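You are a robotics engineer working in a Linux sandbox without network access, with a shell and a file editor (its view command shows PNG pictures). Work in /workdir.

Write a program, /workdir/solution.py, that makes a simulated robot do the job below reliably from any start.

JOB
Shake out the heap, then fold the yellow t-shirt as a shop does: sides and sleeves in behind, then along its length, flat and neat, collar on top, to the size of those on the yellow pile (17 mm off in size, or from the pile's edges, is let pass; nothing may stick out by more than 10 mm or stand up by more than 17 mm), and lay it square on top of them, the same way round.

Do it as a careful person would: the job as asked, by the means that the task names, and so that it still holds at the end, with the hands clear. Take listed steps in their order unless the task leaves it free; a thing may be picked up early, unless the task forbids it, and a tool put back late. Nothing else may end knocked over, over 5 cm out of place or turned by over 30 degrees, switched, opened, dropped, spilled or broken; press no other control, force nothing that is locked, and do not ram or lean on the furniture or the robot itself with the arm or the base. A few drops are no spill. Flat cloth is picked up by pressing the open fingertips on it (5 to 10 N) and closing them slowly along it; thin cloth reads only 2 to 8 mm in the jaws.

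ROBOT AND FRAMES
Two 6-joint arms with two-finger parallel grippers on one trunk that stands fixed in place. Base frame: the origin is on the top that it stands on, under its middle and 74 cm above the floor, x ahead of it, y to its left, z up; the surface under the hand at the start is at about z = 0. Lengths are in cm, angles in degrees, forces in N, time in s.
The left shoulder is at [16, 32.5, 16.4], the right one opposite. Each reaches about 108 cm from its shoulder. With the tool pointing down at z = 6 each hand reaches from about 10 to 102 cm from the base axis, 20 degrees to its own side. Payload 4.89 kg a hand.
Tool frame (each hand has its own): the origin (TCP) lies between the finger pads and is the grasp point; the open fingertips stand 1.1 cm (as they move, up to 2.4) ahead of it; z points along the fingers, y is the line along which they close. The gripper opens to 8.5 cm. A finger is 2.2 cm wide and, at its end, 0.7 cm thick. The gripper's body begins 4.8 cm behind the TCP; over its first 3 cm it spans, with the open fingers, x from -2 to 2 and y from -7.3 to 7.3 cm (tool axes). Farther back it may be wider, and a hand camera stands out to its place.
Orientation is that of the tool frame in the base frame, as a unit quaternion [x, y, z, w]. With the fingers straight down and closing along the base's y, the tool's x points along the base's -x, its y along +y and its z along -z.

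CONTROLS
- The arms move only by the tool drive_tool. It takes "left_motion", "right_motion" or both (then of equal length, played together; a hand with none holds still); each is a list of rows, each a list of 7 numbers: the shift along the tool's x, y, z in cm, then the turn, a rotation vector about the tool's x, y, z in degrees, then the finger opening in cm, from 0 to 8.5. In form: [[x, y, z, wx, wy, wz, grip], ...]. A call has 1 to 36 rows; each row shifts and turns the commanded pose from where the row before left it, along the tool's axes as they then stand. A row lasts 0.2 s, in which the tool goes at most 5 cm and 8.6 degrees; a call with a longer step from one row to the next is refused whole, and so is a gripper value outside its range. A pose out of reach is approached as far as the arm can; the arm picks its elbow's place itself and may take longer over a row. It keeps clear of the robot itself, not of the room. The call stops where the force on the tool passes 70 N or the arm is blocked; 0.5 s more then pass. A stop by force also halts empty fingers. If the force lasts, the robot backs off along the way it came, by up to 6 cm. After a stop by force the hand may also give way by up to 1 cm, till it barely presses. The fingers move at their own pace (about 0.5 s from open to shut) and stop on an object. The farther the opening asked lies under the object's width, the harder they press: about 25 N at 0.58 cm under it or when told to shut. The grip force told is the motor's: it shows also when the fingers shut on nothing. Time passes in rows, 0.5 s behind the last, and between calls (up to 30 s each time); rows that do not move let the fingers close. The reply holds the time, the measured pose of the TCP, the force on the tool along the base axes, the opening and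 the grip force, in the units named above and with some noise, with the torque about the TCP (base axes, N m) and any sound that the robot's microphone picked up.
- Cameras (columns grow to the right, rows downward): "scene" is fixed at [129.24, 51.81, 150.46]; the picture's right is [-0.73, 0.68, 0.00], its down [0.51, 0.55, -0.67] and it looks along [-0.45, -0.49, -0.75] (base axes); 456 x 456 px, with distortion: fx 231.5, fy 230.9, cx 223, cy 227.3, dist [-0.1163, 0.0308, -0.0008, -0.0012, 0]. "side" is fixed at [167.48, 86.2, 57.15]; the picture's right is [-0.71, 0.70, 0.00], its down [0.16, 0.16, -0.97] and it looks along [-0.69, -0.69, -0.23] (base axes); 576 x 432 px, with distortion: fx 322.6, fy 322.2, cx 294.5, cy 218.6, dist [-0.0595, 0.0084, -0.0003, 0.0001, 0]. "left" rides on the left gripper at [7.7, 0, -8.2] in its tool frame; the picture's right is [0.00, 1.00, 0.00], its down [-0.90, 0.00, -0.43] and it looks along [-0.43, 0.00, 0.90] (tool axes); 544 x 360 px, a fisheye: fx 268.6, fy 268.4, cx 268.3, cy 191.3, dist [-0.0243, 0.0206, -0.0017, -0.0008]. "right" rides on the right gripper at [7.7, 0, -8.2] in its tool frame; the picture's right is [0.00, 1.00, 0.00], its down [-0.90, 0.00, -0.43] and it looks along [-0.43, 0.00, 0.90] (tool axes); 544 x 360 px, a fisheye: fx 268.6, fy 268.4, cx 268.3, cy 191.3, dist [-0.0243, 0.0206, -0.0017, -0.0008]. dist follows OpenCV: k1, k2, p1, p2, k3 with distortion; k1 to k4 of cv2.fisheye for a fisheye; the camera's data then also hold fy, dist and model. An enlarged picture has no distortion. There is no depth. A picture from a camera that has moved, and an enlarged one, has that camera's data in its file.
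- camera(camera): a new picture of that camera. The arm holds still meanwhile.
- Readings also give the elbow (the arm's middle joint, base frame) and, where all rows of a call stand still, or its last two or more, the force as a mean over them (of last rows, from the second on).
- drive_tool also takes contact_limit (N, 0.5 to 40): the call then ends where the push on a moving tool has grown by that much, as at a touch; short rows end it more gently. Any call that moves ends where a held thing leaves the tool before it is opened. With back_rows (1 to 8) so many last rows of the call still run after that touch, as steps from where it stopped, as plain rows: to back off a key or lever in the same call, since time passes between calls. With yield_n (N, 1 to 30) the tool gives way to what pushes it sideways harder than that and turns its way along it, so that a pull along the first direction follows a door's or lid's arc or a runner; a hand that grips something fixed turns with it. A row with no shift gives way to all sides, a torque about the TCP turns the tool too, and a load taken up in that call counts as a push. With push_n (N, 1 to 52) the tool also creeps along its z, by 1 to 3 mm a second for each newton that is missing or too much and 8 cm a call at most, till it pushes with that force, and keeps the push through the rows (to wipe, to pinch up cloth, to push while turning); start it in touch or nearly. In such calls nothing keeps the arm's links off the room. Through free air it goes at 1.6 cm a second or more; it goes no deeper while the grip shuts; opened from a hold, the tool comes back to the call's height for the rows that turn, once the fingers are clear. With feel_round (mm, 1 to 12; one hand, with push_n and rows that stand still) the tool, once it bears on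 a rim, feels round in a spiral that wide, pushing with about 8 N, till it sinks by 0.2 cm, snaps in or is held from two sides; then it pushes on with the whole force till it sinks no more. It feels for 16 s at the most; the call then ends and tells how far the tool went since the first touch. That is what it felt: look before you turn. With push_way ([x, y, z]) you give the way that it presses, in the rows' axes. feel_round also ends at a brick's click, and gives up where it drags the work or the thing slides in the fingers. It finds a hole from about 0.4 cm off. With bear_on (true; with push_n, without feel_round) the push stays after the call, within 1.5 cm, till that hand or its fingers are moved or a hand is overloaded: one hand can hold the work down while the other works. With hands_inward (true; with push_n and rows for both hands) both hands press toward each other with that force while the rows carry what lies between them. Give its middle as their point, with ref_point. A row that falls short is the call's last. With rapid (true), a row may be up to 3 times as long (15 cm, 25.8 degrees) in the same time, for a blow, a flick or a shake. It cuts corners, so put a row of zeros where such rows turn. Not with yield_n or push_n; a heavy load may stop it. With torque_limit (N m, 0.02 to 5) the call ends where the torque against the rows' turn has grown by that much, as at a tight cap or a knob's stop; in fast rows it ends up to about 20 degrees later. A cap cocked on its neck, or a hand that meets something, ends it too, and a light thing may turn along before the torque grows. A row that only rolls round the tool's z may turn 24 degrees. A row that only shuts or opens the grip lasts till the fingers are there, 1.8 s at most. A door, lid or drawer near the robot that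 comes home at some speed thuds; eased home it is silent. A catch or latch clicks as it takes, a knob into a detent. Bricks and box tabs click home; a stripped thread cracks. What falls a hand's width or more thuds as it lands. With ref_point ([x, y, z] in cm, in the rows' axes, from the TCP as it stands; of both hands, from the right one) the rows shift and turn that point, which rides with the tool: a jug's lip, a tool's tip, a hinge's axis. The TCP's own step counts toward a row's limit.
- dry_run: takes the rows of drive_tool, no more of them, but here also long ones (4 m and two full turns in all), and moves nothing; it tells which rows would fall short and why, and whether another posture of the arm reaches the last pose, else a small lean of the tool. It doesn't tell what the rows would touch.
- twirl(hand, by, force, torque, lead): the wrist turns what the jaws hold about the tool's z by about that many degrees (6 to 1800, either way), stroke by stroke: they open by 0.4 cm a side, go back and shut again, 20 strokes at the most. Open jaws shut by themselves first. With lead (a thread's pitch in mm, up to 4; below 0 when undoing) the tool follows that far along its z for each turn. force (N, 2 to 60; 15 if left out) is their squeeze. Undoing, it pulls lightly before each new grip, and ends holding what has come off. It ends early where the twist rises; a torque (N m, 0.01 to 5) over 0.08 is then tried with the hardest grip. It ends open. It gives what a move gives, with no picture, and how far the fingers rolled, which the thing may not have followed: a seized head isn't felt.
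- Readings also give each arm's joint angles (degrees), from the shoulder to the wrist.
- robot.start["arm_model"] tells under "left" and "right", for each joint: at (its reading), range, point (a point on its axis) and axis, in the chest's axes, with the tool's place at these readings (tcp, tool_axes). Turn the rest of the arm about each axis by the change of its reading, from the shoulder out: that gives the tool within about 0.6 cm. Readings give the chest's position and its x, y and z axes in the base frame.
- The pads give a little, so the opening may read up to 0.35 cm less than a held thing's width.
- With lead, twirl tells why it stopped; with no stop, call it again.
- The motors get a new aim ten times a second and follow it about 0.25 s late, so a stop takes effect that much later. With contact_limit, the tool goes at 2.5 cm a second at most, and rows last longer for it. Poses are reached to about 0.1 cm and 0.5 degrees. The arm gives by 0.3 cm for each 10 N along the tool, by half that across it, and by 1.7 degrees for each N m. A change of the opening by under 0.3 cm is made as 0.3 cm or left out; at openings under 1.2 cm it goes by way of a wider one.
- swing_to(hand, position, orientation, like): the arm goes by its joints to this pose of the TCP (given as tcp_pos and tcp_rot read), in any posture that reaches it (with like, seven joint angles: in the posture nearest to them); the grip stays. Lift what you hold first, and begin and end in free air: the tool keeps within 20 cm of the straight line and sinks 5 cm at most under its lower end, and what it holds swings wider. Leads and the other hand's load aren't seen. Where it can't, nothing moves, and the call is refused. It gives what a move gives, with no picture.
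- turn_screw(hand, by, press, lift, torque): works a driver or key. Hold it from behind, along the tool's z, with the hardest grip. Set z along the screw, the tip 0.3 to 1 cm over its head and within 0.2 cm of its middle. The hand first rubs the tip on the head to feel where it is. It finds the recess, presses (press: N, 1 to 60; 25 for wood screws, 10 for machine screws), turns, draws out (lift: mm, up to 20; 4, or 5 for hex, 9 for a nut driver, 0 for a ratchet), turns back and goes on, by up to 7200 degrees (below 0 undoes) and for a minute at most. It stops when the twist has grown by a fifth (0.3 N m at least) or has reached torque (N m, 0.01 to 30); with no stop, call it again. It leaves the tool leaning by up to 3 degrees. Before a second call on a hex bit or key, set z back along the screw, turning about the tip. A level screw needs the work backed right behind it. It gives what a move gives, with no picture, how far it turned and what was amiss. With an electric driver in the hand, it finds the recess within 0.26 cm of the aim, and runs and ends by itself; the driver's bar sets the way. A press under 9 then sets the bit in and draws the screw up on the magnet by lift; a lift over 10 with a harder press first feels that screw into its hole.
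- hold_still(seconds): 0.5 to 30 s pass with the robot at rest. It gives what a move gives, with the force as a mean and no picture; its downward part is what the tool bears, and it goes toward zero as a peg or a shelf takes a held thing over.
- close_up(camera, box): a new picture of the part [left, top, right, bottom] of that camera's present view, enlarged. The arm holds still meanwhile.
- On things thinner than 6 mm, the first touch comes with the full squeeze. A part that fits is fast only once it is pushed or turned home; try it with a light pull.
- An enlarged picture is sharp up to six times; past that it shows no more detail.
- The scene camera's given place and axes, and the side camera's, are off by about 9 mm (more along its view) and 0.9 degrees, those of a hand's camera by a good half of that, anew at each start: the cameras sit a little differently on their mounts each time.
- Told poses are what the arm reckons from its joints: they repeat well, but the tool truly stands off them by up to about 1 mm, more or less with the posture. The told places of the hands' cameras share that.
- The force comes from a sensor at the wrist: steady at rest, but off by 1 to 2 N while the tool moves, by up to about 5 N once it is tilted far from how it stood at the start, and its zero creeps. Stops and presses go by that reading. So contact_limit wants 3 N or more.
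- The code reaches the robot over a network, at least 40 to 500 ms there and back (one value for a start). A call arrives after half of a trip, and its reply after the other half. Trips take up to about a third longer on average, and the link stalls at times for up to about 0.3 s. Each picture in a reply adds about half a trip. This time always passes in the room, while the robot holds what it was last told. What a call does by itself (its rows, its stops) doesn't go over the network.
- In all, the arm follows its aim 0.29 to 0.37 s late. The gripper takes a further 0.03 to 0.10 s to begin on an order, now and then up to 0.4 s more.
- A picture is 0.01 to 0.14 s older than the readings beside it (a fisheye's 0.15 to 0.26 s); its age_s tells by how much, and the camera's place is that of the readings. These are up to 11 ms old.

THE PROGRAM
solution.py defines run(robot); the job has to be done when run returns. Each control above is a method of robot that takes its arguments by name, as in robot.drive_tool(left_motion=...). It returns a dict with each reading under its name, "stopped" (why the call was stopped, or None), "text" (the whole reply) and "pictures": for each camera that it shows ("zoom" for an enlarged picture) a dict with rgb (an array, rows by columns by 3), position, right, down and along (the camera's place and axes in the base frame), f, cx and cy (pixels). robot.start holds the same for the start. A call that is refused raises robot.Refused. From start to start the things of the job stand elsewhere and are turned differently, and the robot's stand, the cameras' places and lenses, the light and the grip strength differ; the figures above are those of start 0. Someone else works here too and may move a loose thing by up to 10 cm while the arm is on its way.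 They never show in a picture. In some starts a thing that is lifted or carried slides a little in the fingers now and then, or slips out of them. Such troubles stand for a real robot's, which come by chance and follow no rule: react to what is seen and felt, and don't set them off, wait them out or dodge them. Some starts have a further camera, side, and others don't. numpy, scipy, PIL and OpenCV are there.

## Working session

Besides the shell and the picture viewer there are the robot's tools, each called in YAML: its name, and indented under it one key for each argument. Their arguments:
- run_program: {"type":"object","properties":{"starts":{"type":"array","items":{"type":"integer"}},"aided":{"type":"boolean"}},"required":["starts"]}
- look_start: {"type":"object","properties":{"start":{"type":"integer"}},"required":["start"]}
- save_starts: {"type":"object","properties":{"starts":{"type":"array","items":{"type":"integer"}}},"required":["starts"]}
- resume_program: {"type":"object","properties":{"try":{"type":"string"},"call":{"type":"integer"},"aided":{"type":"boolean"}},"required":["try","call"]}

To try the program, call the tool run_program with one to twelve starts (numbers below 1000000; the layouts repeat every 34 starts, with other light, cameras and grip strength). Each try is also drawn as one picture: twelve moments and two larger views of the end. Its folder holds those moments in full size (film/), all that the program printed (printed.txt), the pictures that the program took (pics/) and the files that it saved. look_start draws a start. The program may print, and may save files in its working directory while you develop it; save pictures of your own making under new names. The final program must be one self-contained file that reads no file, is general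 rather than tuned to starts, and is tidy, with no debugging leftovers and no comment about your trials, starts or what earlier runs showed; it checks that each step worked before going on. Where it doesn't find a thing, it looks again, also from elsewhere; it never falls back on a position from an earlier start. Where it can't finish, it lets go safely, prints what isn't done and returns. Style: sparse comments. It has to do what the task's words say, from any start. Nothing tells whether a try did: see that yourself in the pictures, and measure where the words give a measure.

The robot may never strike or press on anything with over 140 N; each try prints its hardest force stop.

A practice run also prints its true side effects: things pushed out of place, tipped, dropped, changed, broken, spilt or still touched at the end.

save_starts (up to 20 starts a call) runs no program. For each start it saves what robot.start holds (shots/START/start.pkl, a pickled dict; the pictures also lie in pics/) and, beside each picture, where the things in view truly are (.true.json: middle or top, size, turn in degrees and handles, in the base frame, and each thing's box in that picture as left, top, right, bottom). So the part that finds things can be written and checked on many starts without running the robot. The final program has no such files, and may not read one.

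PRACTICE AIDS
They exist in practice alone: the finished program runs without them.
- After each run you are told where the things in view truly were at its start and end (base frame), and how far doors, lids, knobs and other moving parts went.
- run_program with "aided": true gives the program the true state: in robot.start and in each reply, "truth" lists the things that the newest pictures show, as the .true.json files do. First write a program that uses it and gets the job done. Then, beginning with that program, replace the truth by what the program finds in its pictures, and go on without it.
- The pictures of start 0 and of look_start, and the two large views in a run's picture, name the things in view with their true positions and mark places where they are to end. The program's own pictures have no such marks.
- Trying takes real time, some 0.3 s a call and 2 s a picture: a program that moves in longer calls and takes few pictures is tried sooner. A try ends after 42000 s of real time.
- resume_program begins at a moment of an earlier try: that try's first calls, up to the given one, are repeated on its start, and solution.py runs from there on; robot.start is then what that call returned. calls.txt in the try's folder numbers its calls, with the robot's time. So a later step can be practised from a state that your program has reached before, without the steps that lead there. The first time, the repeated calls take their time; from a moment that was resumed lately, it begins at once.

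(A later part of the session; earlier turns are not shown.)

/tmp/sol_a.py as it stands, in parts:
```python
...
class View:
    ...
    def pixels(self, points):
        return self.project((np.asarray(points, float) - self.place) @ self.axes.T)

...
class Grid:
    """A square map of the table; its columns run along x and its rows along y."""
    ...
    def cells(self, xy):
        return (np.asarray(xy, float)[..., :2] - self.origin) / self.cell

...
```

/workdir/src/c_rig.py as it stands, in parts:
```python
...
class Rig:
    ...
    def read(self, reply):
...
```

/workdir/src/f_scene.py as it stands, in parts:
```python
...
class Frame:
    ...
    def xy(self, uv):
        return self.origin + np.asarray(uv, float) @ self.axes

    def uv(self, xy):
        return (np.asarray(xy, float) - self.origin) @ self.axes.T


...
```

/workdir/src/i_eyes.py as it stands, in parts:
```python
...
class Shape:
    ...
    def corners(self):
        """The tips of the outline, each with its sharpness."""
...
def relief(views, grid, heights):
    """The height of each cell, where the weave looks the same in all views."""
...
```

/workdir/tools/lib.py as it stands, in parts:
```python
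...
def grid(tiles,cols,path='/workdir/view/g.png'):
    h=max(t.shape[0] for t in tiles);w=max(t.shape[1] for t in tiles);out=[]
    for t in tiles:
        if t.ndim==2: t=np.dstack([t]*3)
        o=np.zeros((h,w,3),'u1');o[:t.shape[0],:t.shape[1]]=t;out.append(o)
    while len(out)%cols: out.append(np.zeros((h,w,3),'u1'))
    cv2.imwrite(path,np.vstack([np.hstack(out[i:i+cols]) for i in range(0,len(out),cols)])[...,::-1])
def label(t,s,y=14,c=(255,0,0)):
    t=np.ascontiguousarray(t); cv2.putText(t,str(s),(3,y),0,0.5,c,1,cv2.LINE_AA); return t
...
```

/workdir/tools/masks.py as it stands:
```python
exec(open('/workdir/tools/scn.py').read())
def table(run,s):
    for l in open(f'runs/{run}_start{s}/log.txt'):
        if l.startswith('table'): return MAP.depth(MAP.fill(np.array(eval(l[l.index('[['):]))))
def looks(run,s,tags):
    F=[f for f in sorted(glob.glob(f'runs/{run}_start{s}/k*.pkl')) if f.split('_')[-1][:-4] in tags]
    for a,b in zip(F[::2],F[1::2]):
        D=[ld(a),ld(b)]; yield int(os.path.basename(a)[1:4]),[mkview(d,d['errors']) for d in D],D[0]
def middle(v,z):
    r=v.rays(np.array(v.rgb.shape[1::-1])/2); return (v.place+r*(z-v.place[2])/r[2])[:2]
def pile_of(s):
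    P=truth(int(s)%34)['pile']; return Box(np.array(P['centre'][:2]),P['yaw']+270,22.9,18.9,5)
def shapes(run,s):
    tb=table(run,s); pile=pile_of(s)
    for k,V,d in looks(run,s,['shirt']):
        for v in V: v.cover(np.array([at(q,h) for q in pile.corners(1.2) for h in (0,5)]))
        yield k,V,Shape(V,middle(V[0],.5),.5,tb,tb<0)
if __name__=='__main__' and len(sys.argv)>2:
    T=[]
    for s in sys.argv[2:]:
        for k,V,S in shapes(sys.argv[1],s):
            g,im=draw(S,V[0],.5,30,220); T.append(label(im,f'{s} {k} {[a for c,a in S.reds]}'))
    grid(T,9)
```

View /workdir/view/g1.png

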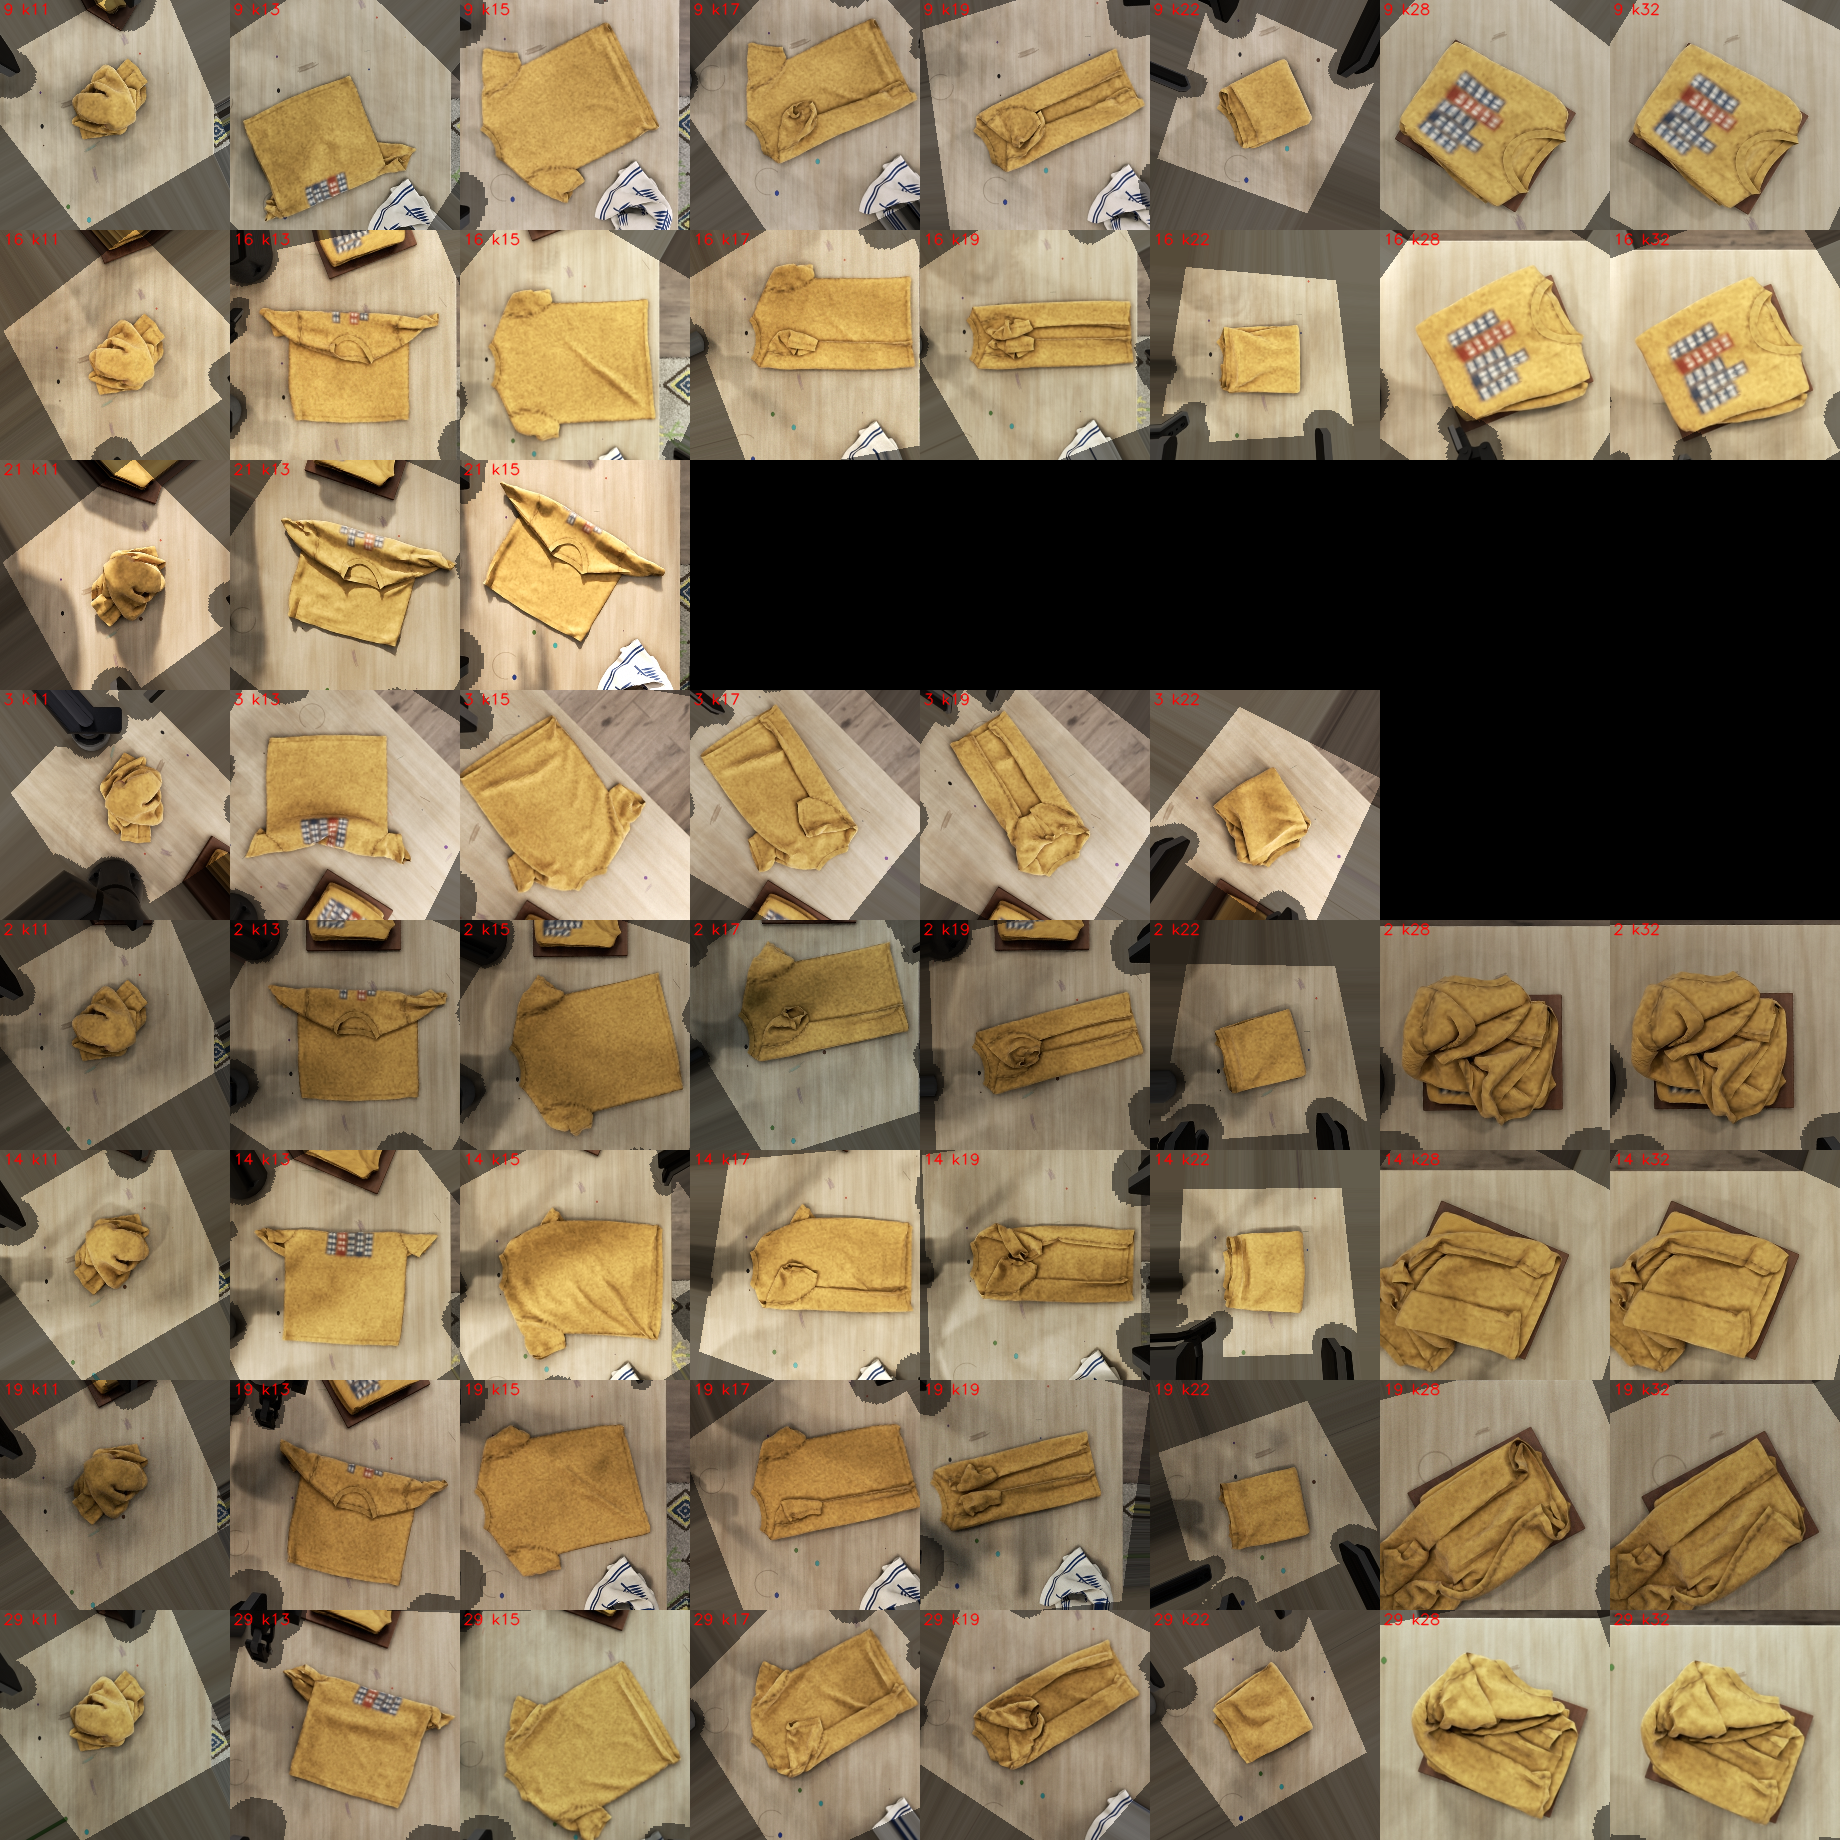

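View /workdir/view/g2.png

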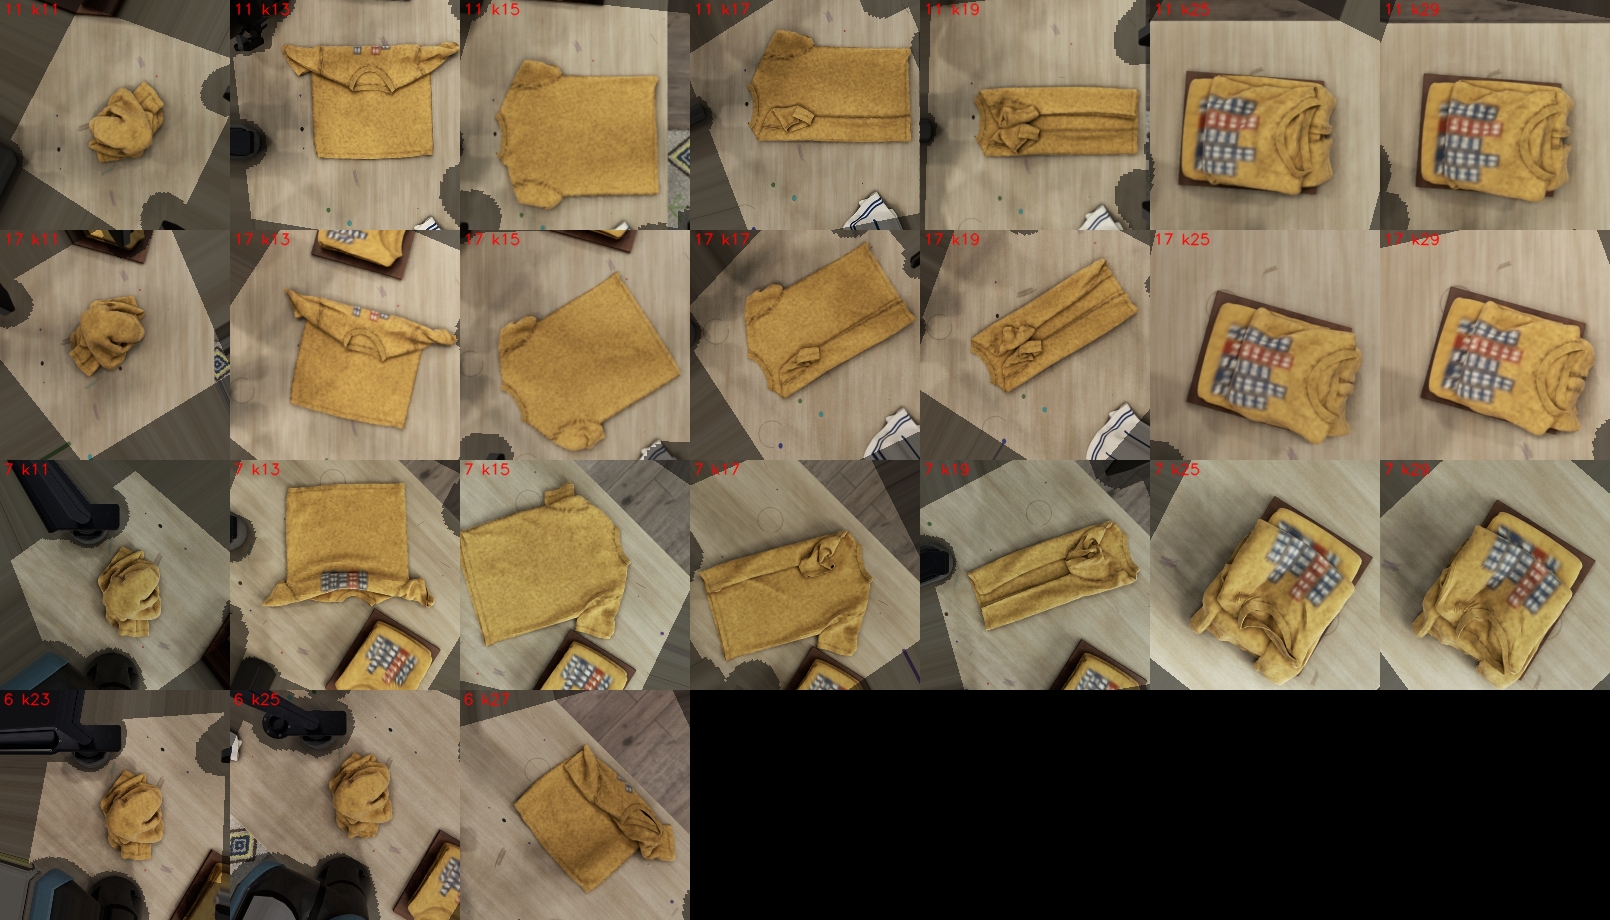

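```bash
cd /workdir && cat > tools/fin.py <<'E'
"""fin.py RUN starts: final views with the true pile outline, relief and side snaps"""
import sys; ARGS=sys.argv[1:]; sys.argv=sys.argv[:1]
exec(open('/workdir/tools/masks.py').read())
run=ARGS[0]; T=[]; PX=330
for s in ARGS[1:]:
    P=pile_of(s); row=[]
    for k,V,d in looks(run,s,['final']):
        g=Grid((11.45,0),16.5,33/PX); uv=g.points()[...,:2]
        class GG(Grid):
            def points(self,z=0.0): return np.dstack([P.xy(uv),z+0*uv[...,0]])
        gg=GG((11.45,0),16.5,33/PX); H=relief(V,gg,np.arange(0,12,.2))
        im=cv2.remap(V[0].rgb,V[0].pixels(gg.points(6.5)).astype('f4'),None,1)
        hm=cv2.applyColorMap(np.clip((H-4.5)*255/6,0,255).astype('u1'),cv2.COLORMAP_JET)[...,::-1].copy()
        for I in (im,hm): cv2.polylines(I,[g.cells(P.uv(P.corners())).round().astype('i4')],True,(0,0,255) if I is im else (255,255,255))
        ins=(abs(uv[...,0]-11.45)<9.5)&(abs(uv[...,1])<7.5)
        print(s,k,'relief p10/50/90/99',np.percentile(H[ins],[10,50,90,99]).round(1))
        row+=[label(im,f'{s} k{k}'),hm]
    for f in sorted(glob.glob(f'runs/{run}_start{s}/k*side-*.pkl')):
        im=ld(f)['pic']['rgb']; row.append(label(cv2.resize(im,(PX,int(PX*im.shape[0]/im.shape[1])))[:PX],f.split('side-')[1][:-4]))
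    T+=row+[np.zeros((PX,PX,3),'u1')]*(-len(row)%5)
grid(T,5)
E
python3 tools/fin.py 013 9 16; for s in 9 16; do grep -A200 "^strip" runs/013_start$s/log.txt | cut -c1-250; done
```

```text
9 28 relief p10/50/90/99 [6.7 7.7 8.  8.4]
9 32 relief p10/50/90/99 [6.7 7.4 7.8 8.2]
16 28 relief p10/50/90/99 [6.7 7.3 8.  8.4]
16 32 relief p10/50/90/99 [7.  7.7 8.4 8.9]
strip [21.7 15.8] 334.8 [17.  17.8 18.1 18.2 17.9 17.8 17.7 17.6 17.6 17.6 17.7 17.8 18.  18.
 18.  18.1 17.9 17.8 17.6 17.4]
hem fold 2.7 [[[63.6, 4.0, 2.4, -115.3, 4.3, 9.0, 0.0], [57.5, -9.0, 2.4, 64.7, -4.3, -9.0, 0.0]]] [[30.0, 19.9, 4.6, -115.3, -0.3, 11.2, 0.0], [23.1, 7.2, 4.4, 64.7, -26.9, 1.6, 0.0]]
press [1.9 3.6] t=221.2 real=3460 l:[63.62, 4.08, 2.79] F[-0.2, 0.8, 2.1] w2.72 r:[57.49, -8.94, 2.9] F[-1.3, -0.1, 3.3] w2.72 stopped in row 2 (right hand): the force on the tool changed by as much as was asked; the commanded pose now lies on the ro
press [4.5 5.7] t=222.4 real=3496 l:[63.63, 4.08, 2.76] F[-0.5, 0.5, 4.7] w2.72 r:[57.51, -8.99, 2.86] F[-1.1, 0.9, 5.4] w2.72 
pinched t=224.3 real=3549 l:[63.66, 4.07, 2.82] F[-0.2, -1.3, 6.9] w0.36 r:[57.5, -9.0, 2.9] F[-0.2, 0.9, 6.0] w0.25 
moved t=228.9 real=3756 l:[29.93, 19.85, 4.58] F[0.7, -0.2, 0.6] w0.36 r:[23.13, 7.16, 4.32] F[-0.3, -0.2, 0.4] w0.25 
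released t=232.1 real=3830 l:[27.49, 20.94, 10.61] F[-0.2, -0.1, 0.0] w2.49 r:[20.98, 8.54, 10.41] F[-0.8, -1.2, -0.5] w2.49 
    21 hemfold [[25.7, 16.1, 0.9], [23.6, 12.0, 0.9], [33.2, 14.8, 2.1], [33.0, 9.0, 1.5]] [23.6, 14.8, 0.2] 0.26 4.2 real=3836
    22 shirt [[25.7, 16.1, 0.9], [23.6, 12.0, 0.9], [33.2, 14.8, 2.1], [33.0, 9.0, 1.5]] [23.6, 14.8, 0.2] 0.26 4.2 real=3846
    23 shirt [[25.7, 16.1, 0.9], [23.6, 12.0, 0.9], [33.2, 14.8, 2.1], [33.0, 9.0, 1.5]] [23.6, 14.8, 0.2] 0.26 4.2 real=3861
shape [33.3 10.3] area 376 cut 0.0 red []
box [23.5 15. ] [334.5  21.3  18.3]
    24 pile [[25.7, 16.1, 0.9], [23.6, 12.0, 0.9], [33.2, 14.8, 2.1], [33.0, 9.0, 1.5]] [23.6, 14.8, 0.2] 0.26 4.2 real=3870
    25 pile [[25.7, 16.1, 0.9], [23.6, 12.0, 0.9], [33.2, 14.8, 2.1], [33.0, 9.0, 1.5]] [23.6, 14.8, 0.2] 0.26 4.2 real=3880
as_pile 4.251009929052088 0.08197773160645738 0.9228558913734879 (22.360557556152344, 18.412864685058594) [([39.8, -48.4], np.float64(28.8)), ([51.4, -39.1], np.float64(17.8))] 0.0
pile [ 42.25 -45.1 ] [213.32  22.76  18.84   4.85   2.82]
stack [23.5 15. ] [334.5  21.3  18.3] 19.2 [[[44.7, 13.2, 2.6, -115.5, 0.0, -0.0, 0.0], [38.3, -0.3, 2.6, 64.5, -4.3, -9.0, 0.0]]] [[31.5, -43.2, 8.9, -56.7, 14.0, 15.2, 0.0], [39.3, -55.8, 9.1, 123.3, 13.8, -2.9, 0.0]]
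press [4.3 4. ] t=259.4 real=3956 l:[44.86, 13.1, 3.2] F[-0.7, 1.5, 4.4] w3.53 r:[38.4, -0.25, 3.17] F[-1.3, -1.2, 3.8] w3.47 stopped in row 2 (left hand): the force on the tool changed by as much as was asked; the commanded pose now lies on the row'
pinched t=261.3 real=4015 l:[44.81, 13.11, 3.28] F[0.3, -0.5, 6.4] w0.73 r:[38.43, -0.23, 3.3] F[-0.2, 0.9, 6.6] w0.84 
moved t=267.4 real=4190 l:[52.53, -28.9, 27.85] F[0.3, -0.1, -0.4] w0.31 r:[60.95, -41.63, 27.94] F[0.3, -0.3, 0.4] w0.73 
    26 hang [[52.9, -32.4, 7.3], [57.4, -39.6, 7.4], [53.8, -33.2, 11.5], [58.1, -37.2, 13.5]] [58.8, -34.8, 4.0] 0.1 27.4 real=4202
moved t=271.7 real=4302 l:[31.79, -43.27, 8.96] F[1.2, 0.8, 2.5] w0.31 r:[39.26, -55.68, 9.08] F[1.4, 0.0, 0.1] w0.76 
    27 laid [[45.6, -35.6, 5.2], [51.4, -43.8, 5.4], [43.5, -39.8, 5.4], [46.2, -44.7, 6.3]] [52.4, -38.7, 5.1] 0.28 8.7 real=4317
released t=275.5 real=4410 l:[29.4, -44.57, 13.97] F[0.4, 0.6, -0.2] w1.65 r:[36.98, -57.03, 14.31] F[0.8, -0.1, 1.4] w1.65 
    28 final [[45.6, -35.8, 5.4], [51.2, -44.2, 5.4], [43.4, -40.1, 5.4], [45.8, -45.0, 6.3]] [51.5, -39.0, 5.1] 0.3 8.2 real=4425
    29 final [[45.6, -35.8, 5.4], [51.2, -44.2, 5.4], [43.4, -40.1, 5.4], [45.8, -45.0, 6.3]] [51.5, -39.0, 5.1] 0.3 8.2 real=4434
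    30 end [[45.6, -35.8, 5.4], [51.2, -44.2, 5.4], [43.4, -40.1, 5.4], [45.8, -45.0, 6.3]] [51.5, -39.0, 5.1] 0.3 8.2 real=4437
patted t=292.4 real=4506 l:[31.58, -43.18, 8.54] F[0.9, 0.6, 3.4] w4.0 r:[39.36, -55.81, 8.38] F[0.4, 0.4, 4.3] w4.09 stopped in row 2 (left hand): the force on the tool changed by as much as was asked; the commanded pose now lies on the row's line, 
    32 final [[45.6, -35.8, 5.3], [51.2, -44.2, 5.4], [43.3, -40.1, 5.4], [45.8, -45.1, 6.2]] [51.2, -39.1, 5.1] 0.3 8.2 real=4549
    33 final [[45.6, -35.8, 5.3], [51.2, -44.2, 5.4], [43.3, -40.1, 5.4], [45.8, -45.1, 6.2]] [51.2, -39.1, 5.1] 0.3 8.2 real=4556
    34 patted [[45.6, -35.8, 5.3], [51.2, -44.2, 5.4], [43.3, -40.1, 5.4], [45.8, -45.1, 6.2]] [51.2, -39.1, 5.1] 0.3 8.2 real=4558
strip [17.7 -1.8] 357.8 [16.4 17.  17.2 17.2 17.  17.  17.  17.  17.  17.  17.  17.  17.2 17.2
 17.  17.  17.  17.  16.6 16.4]
hem fold 0.9 [[[60.8, 3.4, 2.4, -92.1, 0.4, 10.0, 0.0], [60.3, -10.2, 2.4, 87.9, -0.4, -10.0, 0.0]]] [[21.8, 4.8, 4.4, -92.1, -24.6, 10.9, 0.0], [21.3, -8.6, 4.4, 87.9, -25.2, -4.1, 0.0]]
press [7.5 9.2] t=209.1 real=3270 l:[60.88, 3.45, 2.82] F[-1.9, -0.9, 6.9] w2.8 r:[60.37, -10.23, 2.8] F[0.1, -1.3, 9.8] w2.84 
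pinched t=210.7 real=3408 l:[60.88, 3.42, 2.86] F[-1.5, -0.9, 8.0] w0.41 r:[60.38, -10.21, 2.87] F[0.3, 1.1, 9.8] w0.43 
moved t=215.2 real=3610 l:[21.7, 4.77, 4.24] F[0.0, 0.1, 0.2] w0.36 r:[21.23, -8.61, 4.15] F[0.2, -0.7, 2.2] w0.36 
released t=218.8 real=3714 l:[17.85, 5.19, 9.48] F[-1.4, -0.3, -1.3] w1.36 r:[17.06, -8.42, 9.48] F[0.0, -0.7, 1.5] w1.4 
    21 hemfold [[19.8, -0.8, 0.5], [20.4, -5.3, 0.4], [30.5, -5.0, 1.1], [30.9, 1.3, 1.0]] [20.0, -1.9, 0.2] 0.25 4.2 real=3718
    22 shirt [[19.8, -0.8, 0.5], [20.4, -5.3, 0.4], [30.5, -5.0, 1.1], [30.9, 1.3, 1.0]] [20.0, -1.9, 0.2] 0.25 4.2 real=3731
    23 shirt [[19.8, -0.8, 0.5], [20.4, -5.3, 0.4], [30.5, -5.0, 1.1], [30.9, 1.3, 1.0]] [20.0, -1.9, 0.2] 0.25 4.2 real=3740
shape [30.1 -2.1] area 369 cut 0.0 red []
box [19.2 -2.1] [359.8  21.3  17.6]
    24 pile [[19.8, -0.8, 0.5], [20.4, -5.3, 0.4], [30.5, -5.0, 1.1], [30.9, 1.3, 1.0]] [20.0, -1.9, 0.2] 0.25 4.2 real=3752
    25 pile [[19.8, -0.8, 0.5], [20.4, -5.3, 0.4], [30.5, -5.0, 1.1], [30.9, 1.3, 1.0]] [20.0, -1.9, 0.2] 0.25 4.2 real=3765
as_pile 4.499112981779035 0.1646149531006813 0.9253964577469146 (18.498502731323242, 22.252016067504883) [([32.7, -49.4], np.float64(30.8)), ([46.9, -53.9], np.float64(16.7))] 0.0
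pile [ 36.86 -49.53] [159.99  22.63  18.98   5.1    2.76]
stack [19.2 -2.1] [359.8  21.3  17.6] 18.0 [[[39.2, 5.0, 2.6, -90.2, 0.0, 10.0, 0.0], [39.2, -9.2, 2.6, 89.8, -0.0, -10.0, 0.0]]] [[31.0, -38.9, 9.1, -110.0, 2.6, 36.3, 0.0], [26.9, -51.8, 8.9, 70.0, 13.3, 21.8, 0.0]]
press [3.9 3.9] t=241.0 real=3835 l:[39.23, 4.93, 3.14] F[-0.6, 1.1, 3.3] w3.56 r:[39.29, -9.27, 3.18] F[1.1, -1.2, 4.5] w3.56 stopped in row 2 (right hand): the force on the tool changed by as much as was asked; the commanded pose now lies on the ro
press [4.6 5.2] t=242.1 real=3864 l:[39.21, 4.98, 3.12] F[-0.1, 0.2, 4.0] w3.56 r:[39.28, -9.28, 3.15] F[1.5, -1.2, 5.8] w3.56 
pinched t=244.3 real=3944 l:[39.2, 4.94, 3.19] F[-1.0, -0.1, 7.6] w0.69 r:[39.29, -9.22, 3.22] F[0.4, 0.6, 8.5] w0.69 
moved t=251.1 real=4130 l:[54.63, -47.34, 27.19] F[-2.0, -0.7, -4.5] w0.2 r:[50.61, -62.05, 28.41] F[1.0, 0.3, 0.1] w0.64 
    26 hang [[54.6, -46.8, 5.7], [50.4, -59.3, 7.3], [51.4, -59.2, 15.0], [56.4, -50.9, 13.5]] [54.1, -56.1, 5.0] 0.1 27.9 real=4138
moved t=255.1 real=4271 l:[31.06, -38.97, 8.95] F[-0.7, -1.4, -3.7] w0.2 r:[27.02, -51.8, 8.92] F[3.3, 1.2, 1.6] w0.64 
    27 laid [[50.1, -43.9, 5.4], [42.0, -59.4, 5.9], [36.1, -55.3, 7.0], [42.7, -46.1, 6.9]] [46.6, -56.7, 4.8] 0.29 9.0 real=4282
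released t=259.3 real=4390 l:[29.34, -38.09, 14.34] F[-0.8, 0.6, -4.0] w1.48 r:[24.12, -50.66, 14.06] F[1.8, 1.3, -1.7] w1.55 
    28 final [[50.1, -44.0, 5.4], [41.8, -59.6, 5.8], [36.0, -55.4, 7.0], [42.7, -46.2, 6.9]] [46.4, -57.0, 4.9] 0.31 8.9 real=4402
    29 final [[50.1, -44.0, 5.4], [41.8, -59.6, 5.8], [36.0, -55.4, 7.0], [42.7, -46.2, 6.9]] [46.4, -57.0, 4.9] 0.31 8.9 real=4409
    30 end [[50.1, -44.0, 5.4], [41.8, -59.6, 5.8], [36.0, -55.4, 7.0], [42.7, -46.2, 6.9]] [46.4, -57.0, 4.9] 0.31 8.9 real=4411
patted t=272.6 real=4464 l:[31.01, -38.96, 8.03] F[-1.5, -0.2, -2.9] w4.07 r:[27.11, -51.86, 8.35] F[1.0, 1.2, 3.7] w4.05 stopped in row 2 (right hand): the force on the tool changed by as much as was asked; the commanded pose now lies on the row's l
    32 final [[50.1, -43.9, 5.4], [41.8, -59.6, 5.8], [35.9, -55.4, 6.9], [42.7, -46.2, 6.9]] [46.3, -56.9, 4.9] 0.32 8.7 real=4503
    33 final [[50.1, -43.9, 5.4], [41.8, -59.6, 5.8], [35.9, -55.4, 6.9], [42.7, -46.2, 6.9]] [46.3, -56.9, 4.9] 0.32 8.7 real=4518
    34 patted [[50.1, -43.9, 5.4], [41.8, -59.6, 5.8], [35.9, -55.4, 6.9], [42.7, -46.2, 6.9]] [46.3, -56.9, 4.9] 0.32 8.7 real=4519
```

View /workdir/view/g.png

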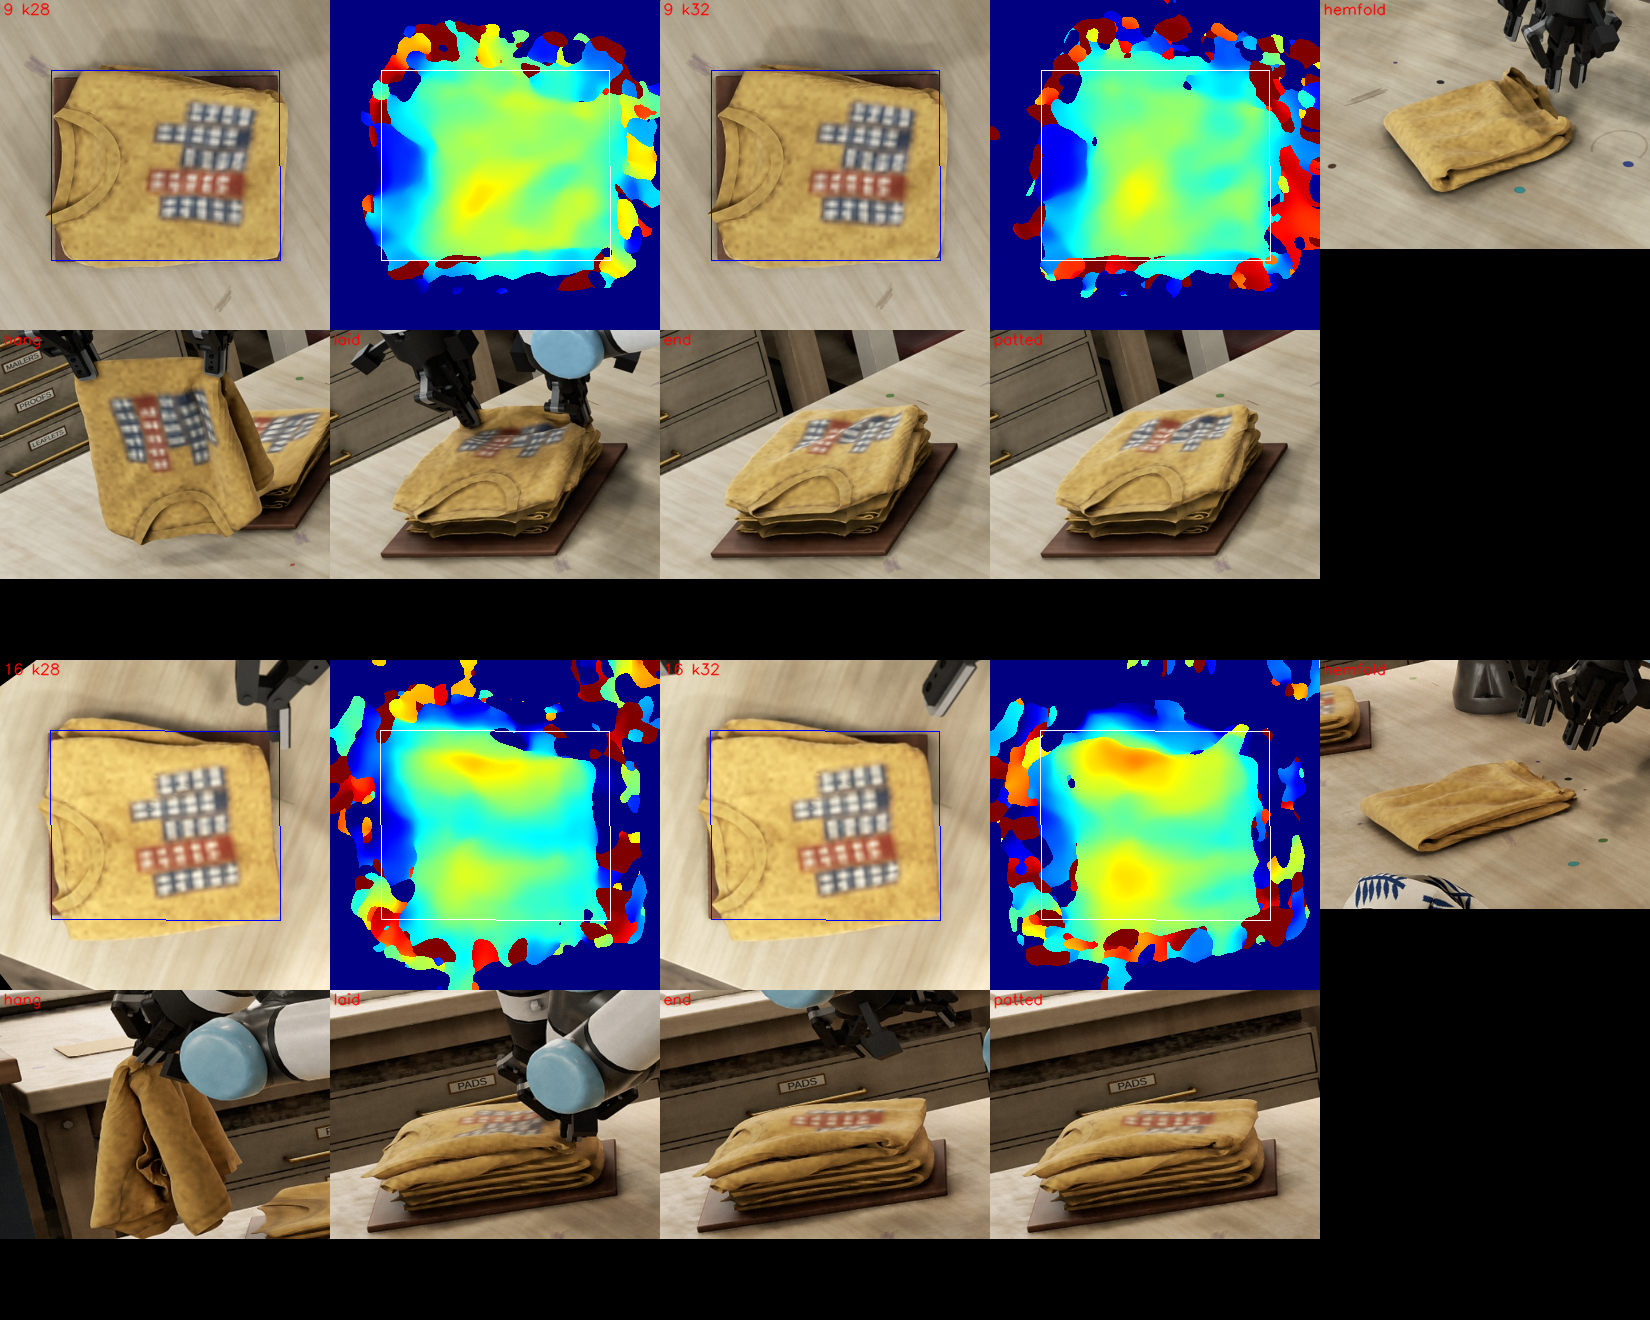

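```bash
cd /workdir; wc -l src/*.py; cat src/a_head.py src/g_paths.py
```

```text
   49 src/a_head.py
   82 src/b_kin.py
  174 src/c_rig.py
  179 src/d_view.py
   44 src/dev.py
  161 src/e_hands.py
  136 src/f_scene.py
  123 src/g_paths.py
  146 src/h_places.py
  223 src/i_eyes.py
  336 src/j_work.py
 1653 total
"""Shakes out a heaped t-shirt, folds it as a shop does and lays it on the pile. Lengths are in cm."""
import itertools
import math

import cv2
import numpy as np
from scipy import ndimage
from scipy.optimize import least_squares
from scipy.spatial import cKDTree
from scipy.spatial.transform import Rotation

HANDS = ("left", "right")
OTHER = {"left": "right", "right": "left"}
UP = np.array([0.0, 0.0, 1.0])


def unit(v):
    v = np.asarray(v, float)
    return v / np.maximum(np.linalg.norm(v, axis=-1, keepdims=True), 1e-9)


def dist(a, b):
    return float(np.linalg.norm(np.asarray(a, float) - b))


def heading(deg):
    return np.array([math.cos(math.radians(deg)), math.sin(math.radians(deg))])


def bearing(v):
    return math.degrees(math.atan2(v[1], v[0]))


def wrap(deg):
    return (deg + 180.0) % 360.0 - 180.0


def perp(v):
    return np.array([-v[1], v[0]])


def at(xy, z):
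    return np.array([xy[0], xy[1], z], float)


def tool(yaw, lean=(0.0, 0.0)):
    """Fingers down, the camera looking along yaw; lean (degrees along x, y) tips the wrist that way."""
    upright = Rotation.from_euler("z", yaw, degrees=True).as_matrix() @ np.diag([-1.0, 1.0, -1.0])
    return Rotation.from_rotvec([-lean[1], lean[0], 0.0], degrees=True).as_matrix() @ upright


# ---------------------------------------------------------------- the shirt and the ways it is handled

LENGTH, HALF_WIDTH = 44.0, 15.7
HALF_OUTLINE = [(0, 5.4), (5, 14), (10, 24), (18.3, 19.8), (18, HALF_WIDTH), (LENGTH, HALF_WIDTH)]
OUTLINE = np.array(HALF_OUTLINE + [(u, -v) for u, v in HALF_OUTLINE[::-1]])
SLEEVE_GRIP, HEM_GRIP = np.array([10.5, 22.5]), np.array([42.5, 14.5])
SLEEVE_SPAN, HEM_SPAN = 43.0, 28.5
HANG, LAY_BACK, LAY_CURVE = 45.0, 47.0, [(41, 38), (29, 28), (7, 4.5), (0, 1.0)]
STYLE = ["F", 0]  # dev


def hand_line(angle):
    """The bearing from the right hand to the left, counted so that turning between two of them never crosses the arms."""
    return 90 + wrap(angle - 90)


def pinch_path(points, z, angle, opening):
    path = Path()
    path.add("above", [at(point, z + 6) for point in points], angle, opening)
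    path.add("pinch", [at(point, z) for point in points], angle, weight=1.5)
    return path


def leave(path, way, opening, wipe):
    tips, angle = path.marks[-1][:, :3], path.marks[-1][1, 3]
    roll = path.marks[-1][:, 4:6].mean(0)
    path.add("open", tips + 0.1 * UP, angle, opening, roll)
    path.add("wipe", tips + wipe, angle, opening, roll)
    path.add("rise", tips + wipe + at(way, 5), angle, opening, roll)


class Lay:
    """Where hanging cloth is laid out: the hands end at `end`, going along `angle`, the left one on that side."""

    def __init__(self, end, angle, side, cost=0.0):
        self.end, self.way, self.side, self.cost = end, heading(angle), side, cost
        self.line = hand_line(angle + 90 * side)
        self.top = end - LAY_BACK * self.way

    def finish(self, path, gap):
        path.hold("stretch", self.top, HANG, self.line, gap)
        path.hold("shake", self.top, HANG - 10, self.line, gap)
        path.hold("shake", self.top, HANG, self.line, gap)
        for back, z in LAY_CURVE:
            path.hold("lay", self.end - back * self.way, z, self.line, gap)
        path.weights[-1] = 1.0
        leave(path, self.way, *((3.0, at(1.5 * self.way, 1.0)) if STYLE[1] else (1.4, at(3.5 * self.way, -0.2))))
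        return path

    def path_from(self, points, opening, gap):
        line = hand_line(bearing(points[0] - points[1]))
        path = pinch_path(points, 0.0, line, opening)
        path.add("lift", [at(point, 6) for point in points], line)
        path.carry("lift", self.top, HANG, self.line, min(max(dist(*points) - 2, 20), gap - 2))
        return self.finish(path, gap)


def flap_path(points, feet, line, opening, level):
    """Takes the cloth at the points over the crease on which the feet lie, and lets it go at that height."""
    inward, radius = unit(feet[0] - points[0]), np.linalg.norm(feet - points, axis=1) - opening / 2
    path = pinch_path(points, 0.0, line, opening)
    for turn in (30, 60, 90, 120, 150, 180):
        across, up = heading(turn)
        heights = 0.5 + 0.9 * radius * up + (level - 0.5) * turn / 180
        path.add("fold", np.c_[feet - np.outer(radius * across, inward), heights], line, roll=inward * turn / 5)
    path.weights[-1] = 1.0
    leave(path, inward, *((2.5, at(1.5 * inward, 1.0)) if STYLE[1] else (1.4, at(3.2 * inward, 0.0))))
    return path


def side_fold_path(frame, grips, crease, order):
    """Takes the sleeve and the hem corner (u, v) over the crease; with order 1 the left hand has the hem."""
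    grips, line = np.array(grips)[::-order], hand_line(frame.angle + 90 - 90 * order)
    return flap_path(frame.xy(grips), frame.xy(np.c_[grips[:, 0], [crease, crease]]), line, 2.5, 1.5)


def grips_of(box, u, side):
    """Two spots across a folded shirt, the left hand's on that side, and the line between the hands."""
    across = side * (box.width / 2 - 1.7)
    return box.xy([(u, across), (u, -across)]), hand_line(box.angle + 90 * side)


def hem_fold_path(strip, crease, side):
    points, line = grips_of(strip, strip.length - 1.1, side)
    return flap_path(points, grips_of(strip, crease, side)[0], line, 2.8, 2.2)


def grip_u(packet):
    return packet.length - 1.3 if STYLE[0] == "H" else 3.1


def pile_keys(path, pile, side, packet):
    """Draws the hanging shirt over the pile's edge and lays it down."""
    line, gap, u = hand_line(pile.angle - 90 * side), packet.width - 3.7, grip_u(packet)
    if STYLE[0] == "Z":
        hang, crease, way = packet.length - u - 0.5, pile.length - 0.6, -pile.axes[0]
        keys = [(-6, hang + 1.5, 0), (-2.5, hang - 3, 0), (8, hang - 10, 0), (crease + 2.3, crease - 0.5, 0), (crease - 3.7, crease - 3.5, 5),
                (crease - 10, crease - 7.5, 15), (u + 4.3, 8.5, 25), (u + 0.8, 1.8, 35)]
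    else:
        hang = max(u, packet.length - u) - 0.6
        end = (pile.length - packet.length) / 2 + hang
        keys = [(-6, hang + 1.5, 0), (-2.5, hang - 3, 0), (5, hang - 7, 10), (12, 8, 20), (end - 3, 4, 30), (end, 1.8, 35)]
        way = pile.axes[0]
        if STYLE[0] == "F":
            keys, way = [(pile.length - along, height, roll) for along, height, roll in keys], -way
    (path.carry if path.marks else path.hold)("lift", pile.xy((keys[0][0], 0)), pile.top + keys[0][1], line, gap)
    for along, height, roll in keys[1:]:
        path.hold("lay", pile.xy((along, 0)), pile.top + height, line, gap, roll=roll * way)
    path.weights[-1] = 1.5
    leave(path, 0.2 * way, 1.6, at(2.8 * way, 0.4))
    return path


def place_path(packet, pile, side):
    """Lifts the folded shirt by one end and takes it to the pile."""
    u = grip_u(packet)
    points, line = grips_of(packet, u, side)
    path, hang = pinch_path(points, 0.15, line, 3.5), max(u, packet.length - u)
    for along, height in ((0.06, 0.14), (0.27, 0.47), (0.46, 0.8), (0.58, 1.1)):
        path.hold("lift", packet.xy((u + along * hang * np.sign(packet.length / 2 - u), 0)), 1 + height * hang, line, packet.width - 3.7)
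    return pile_keys(path, pile, side, packet)
```

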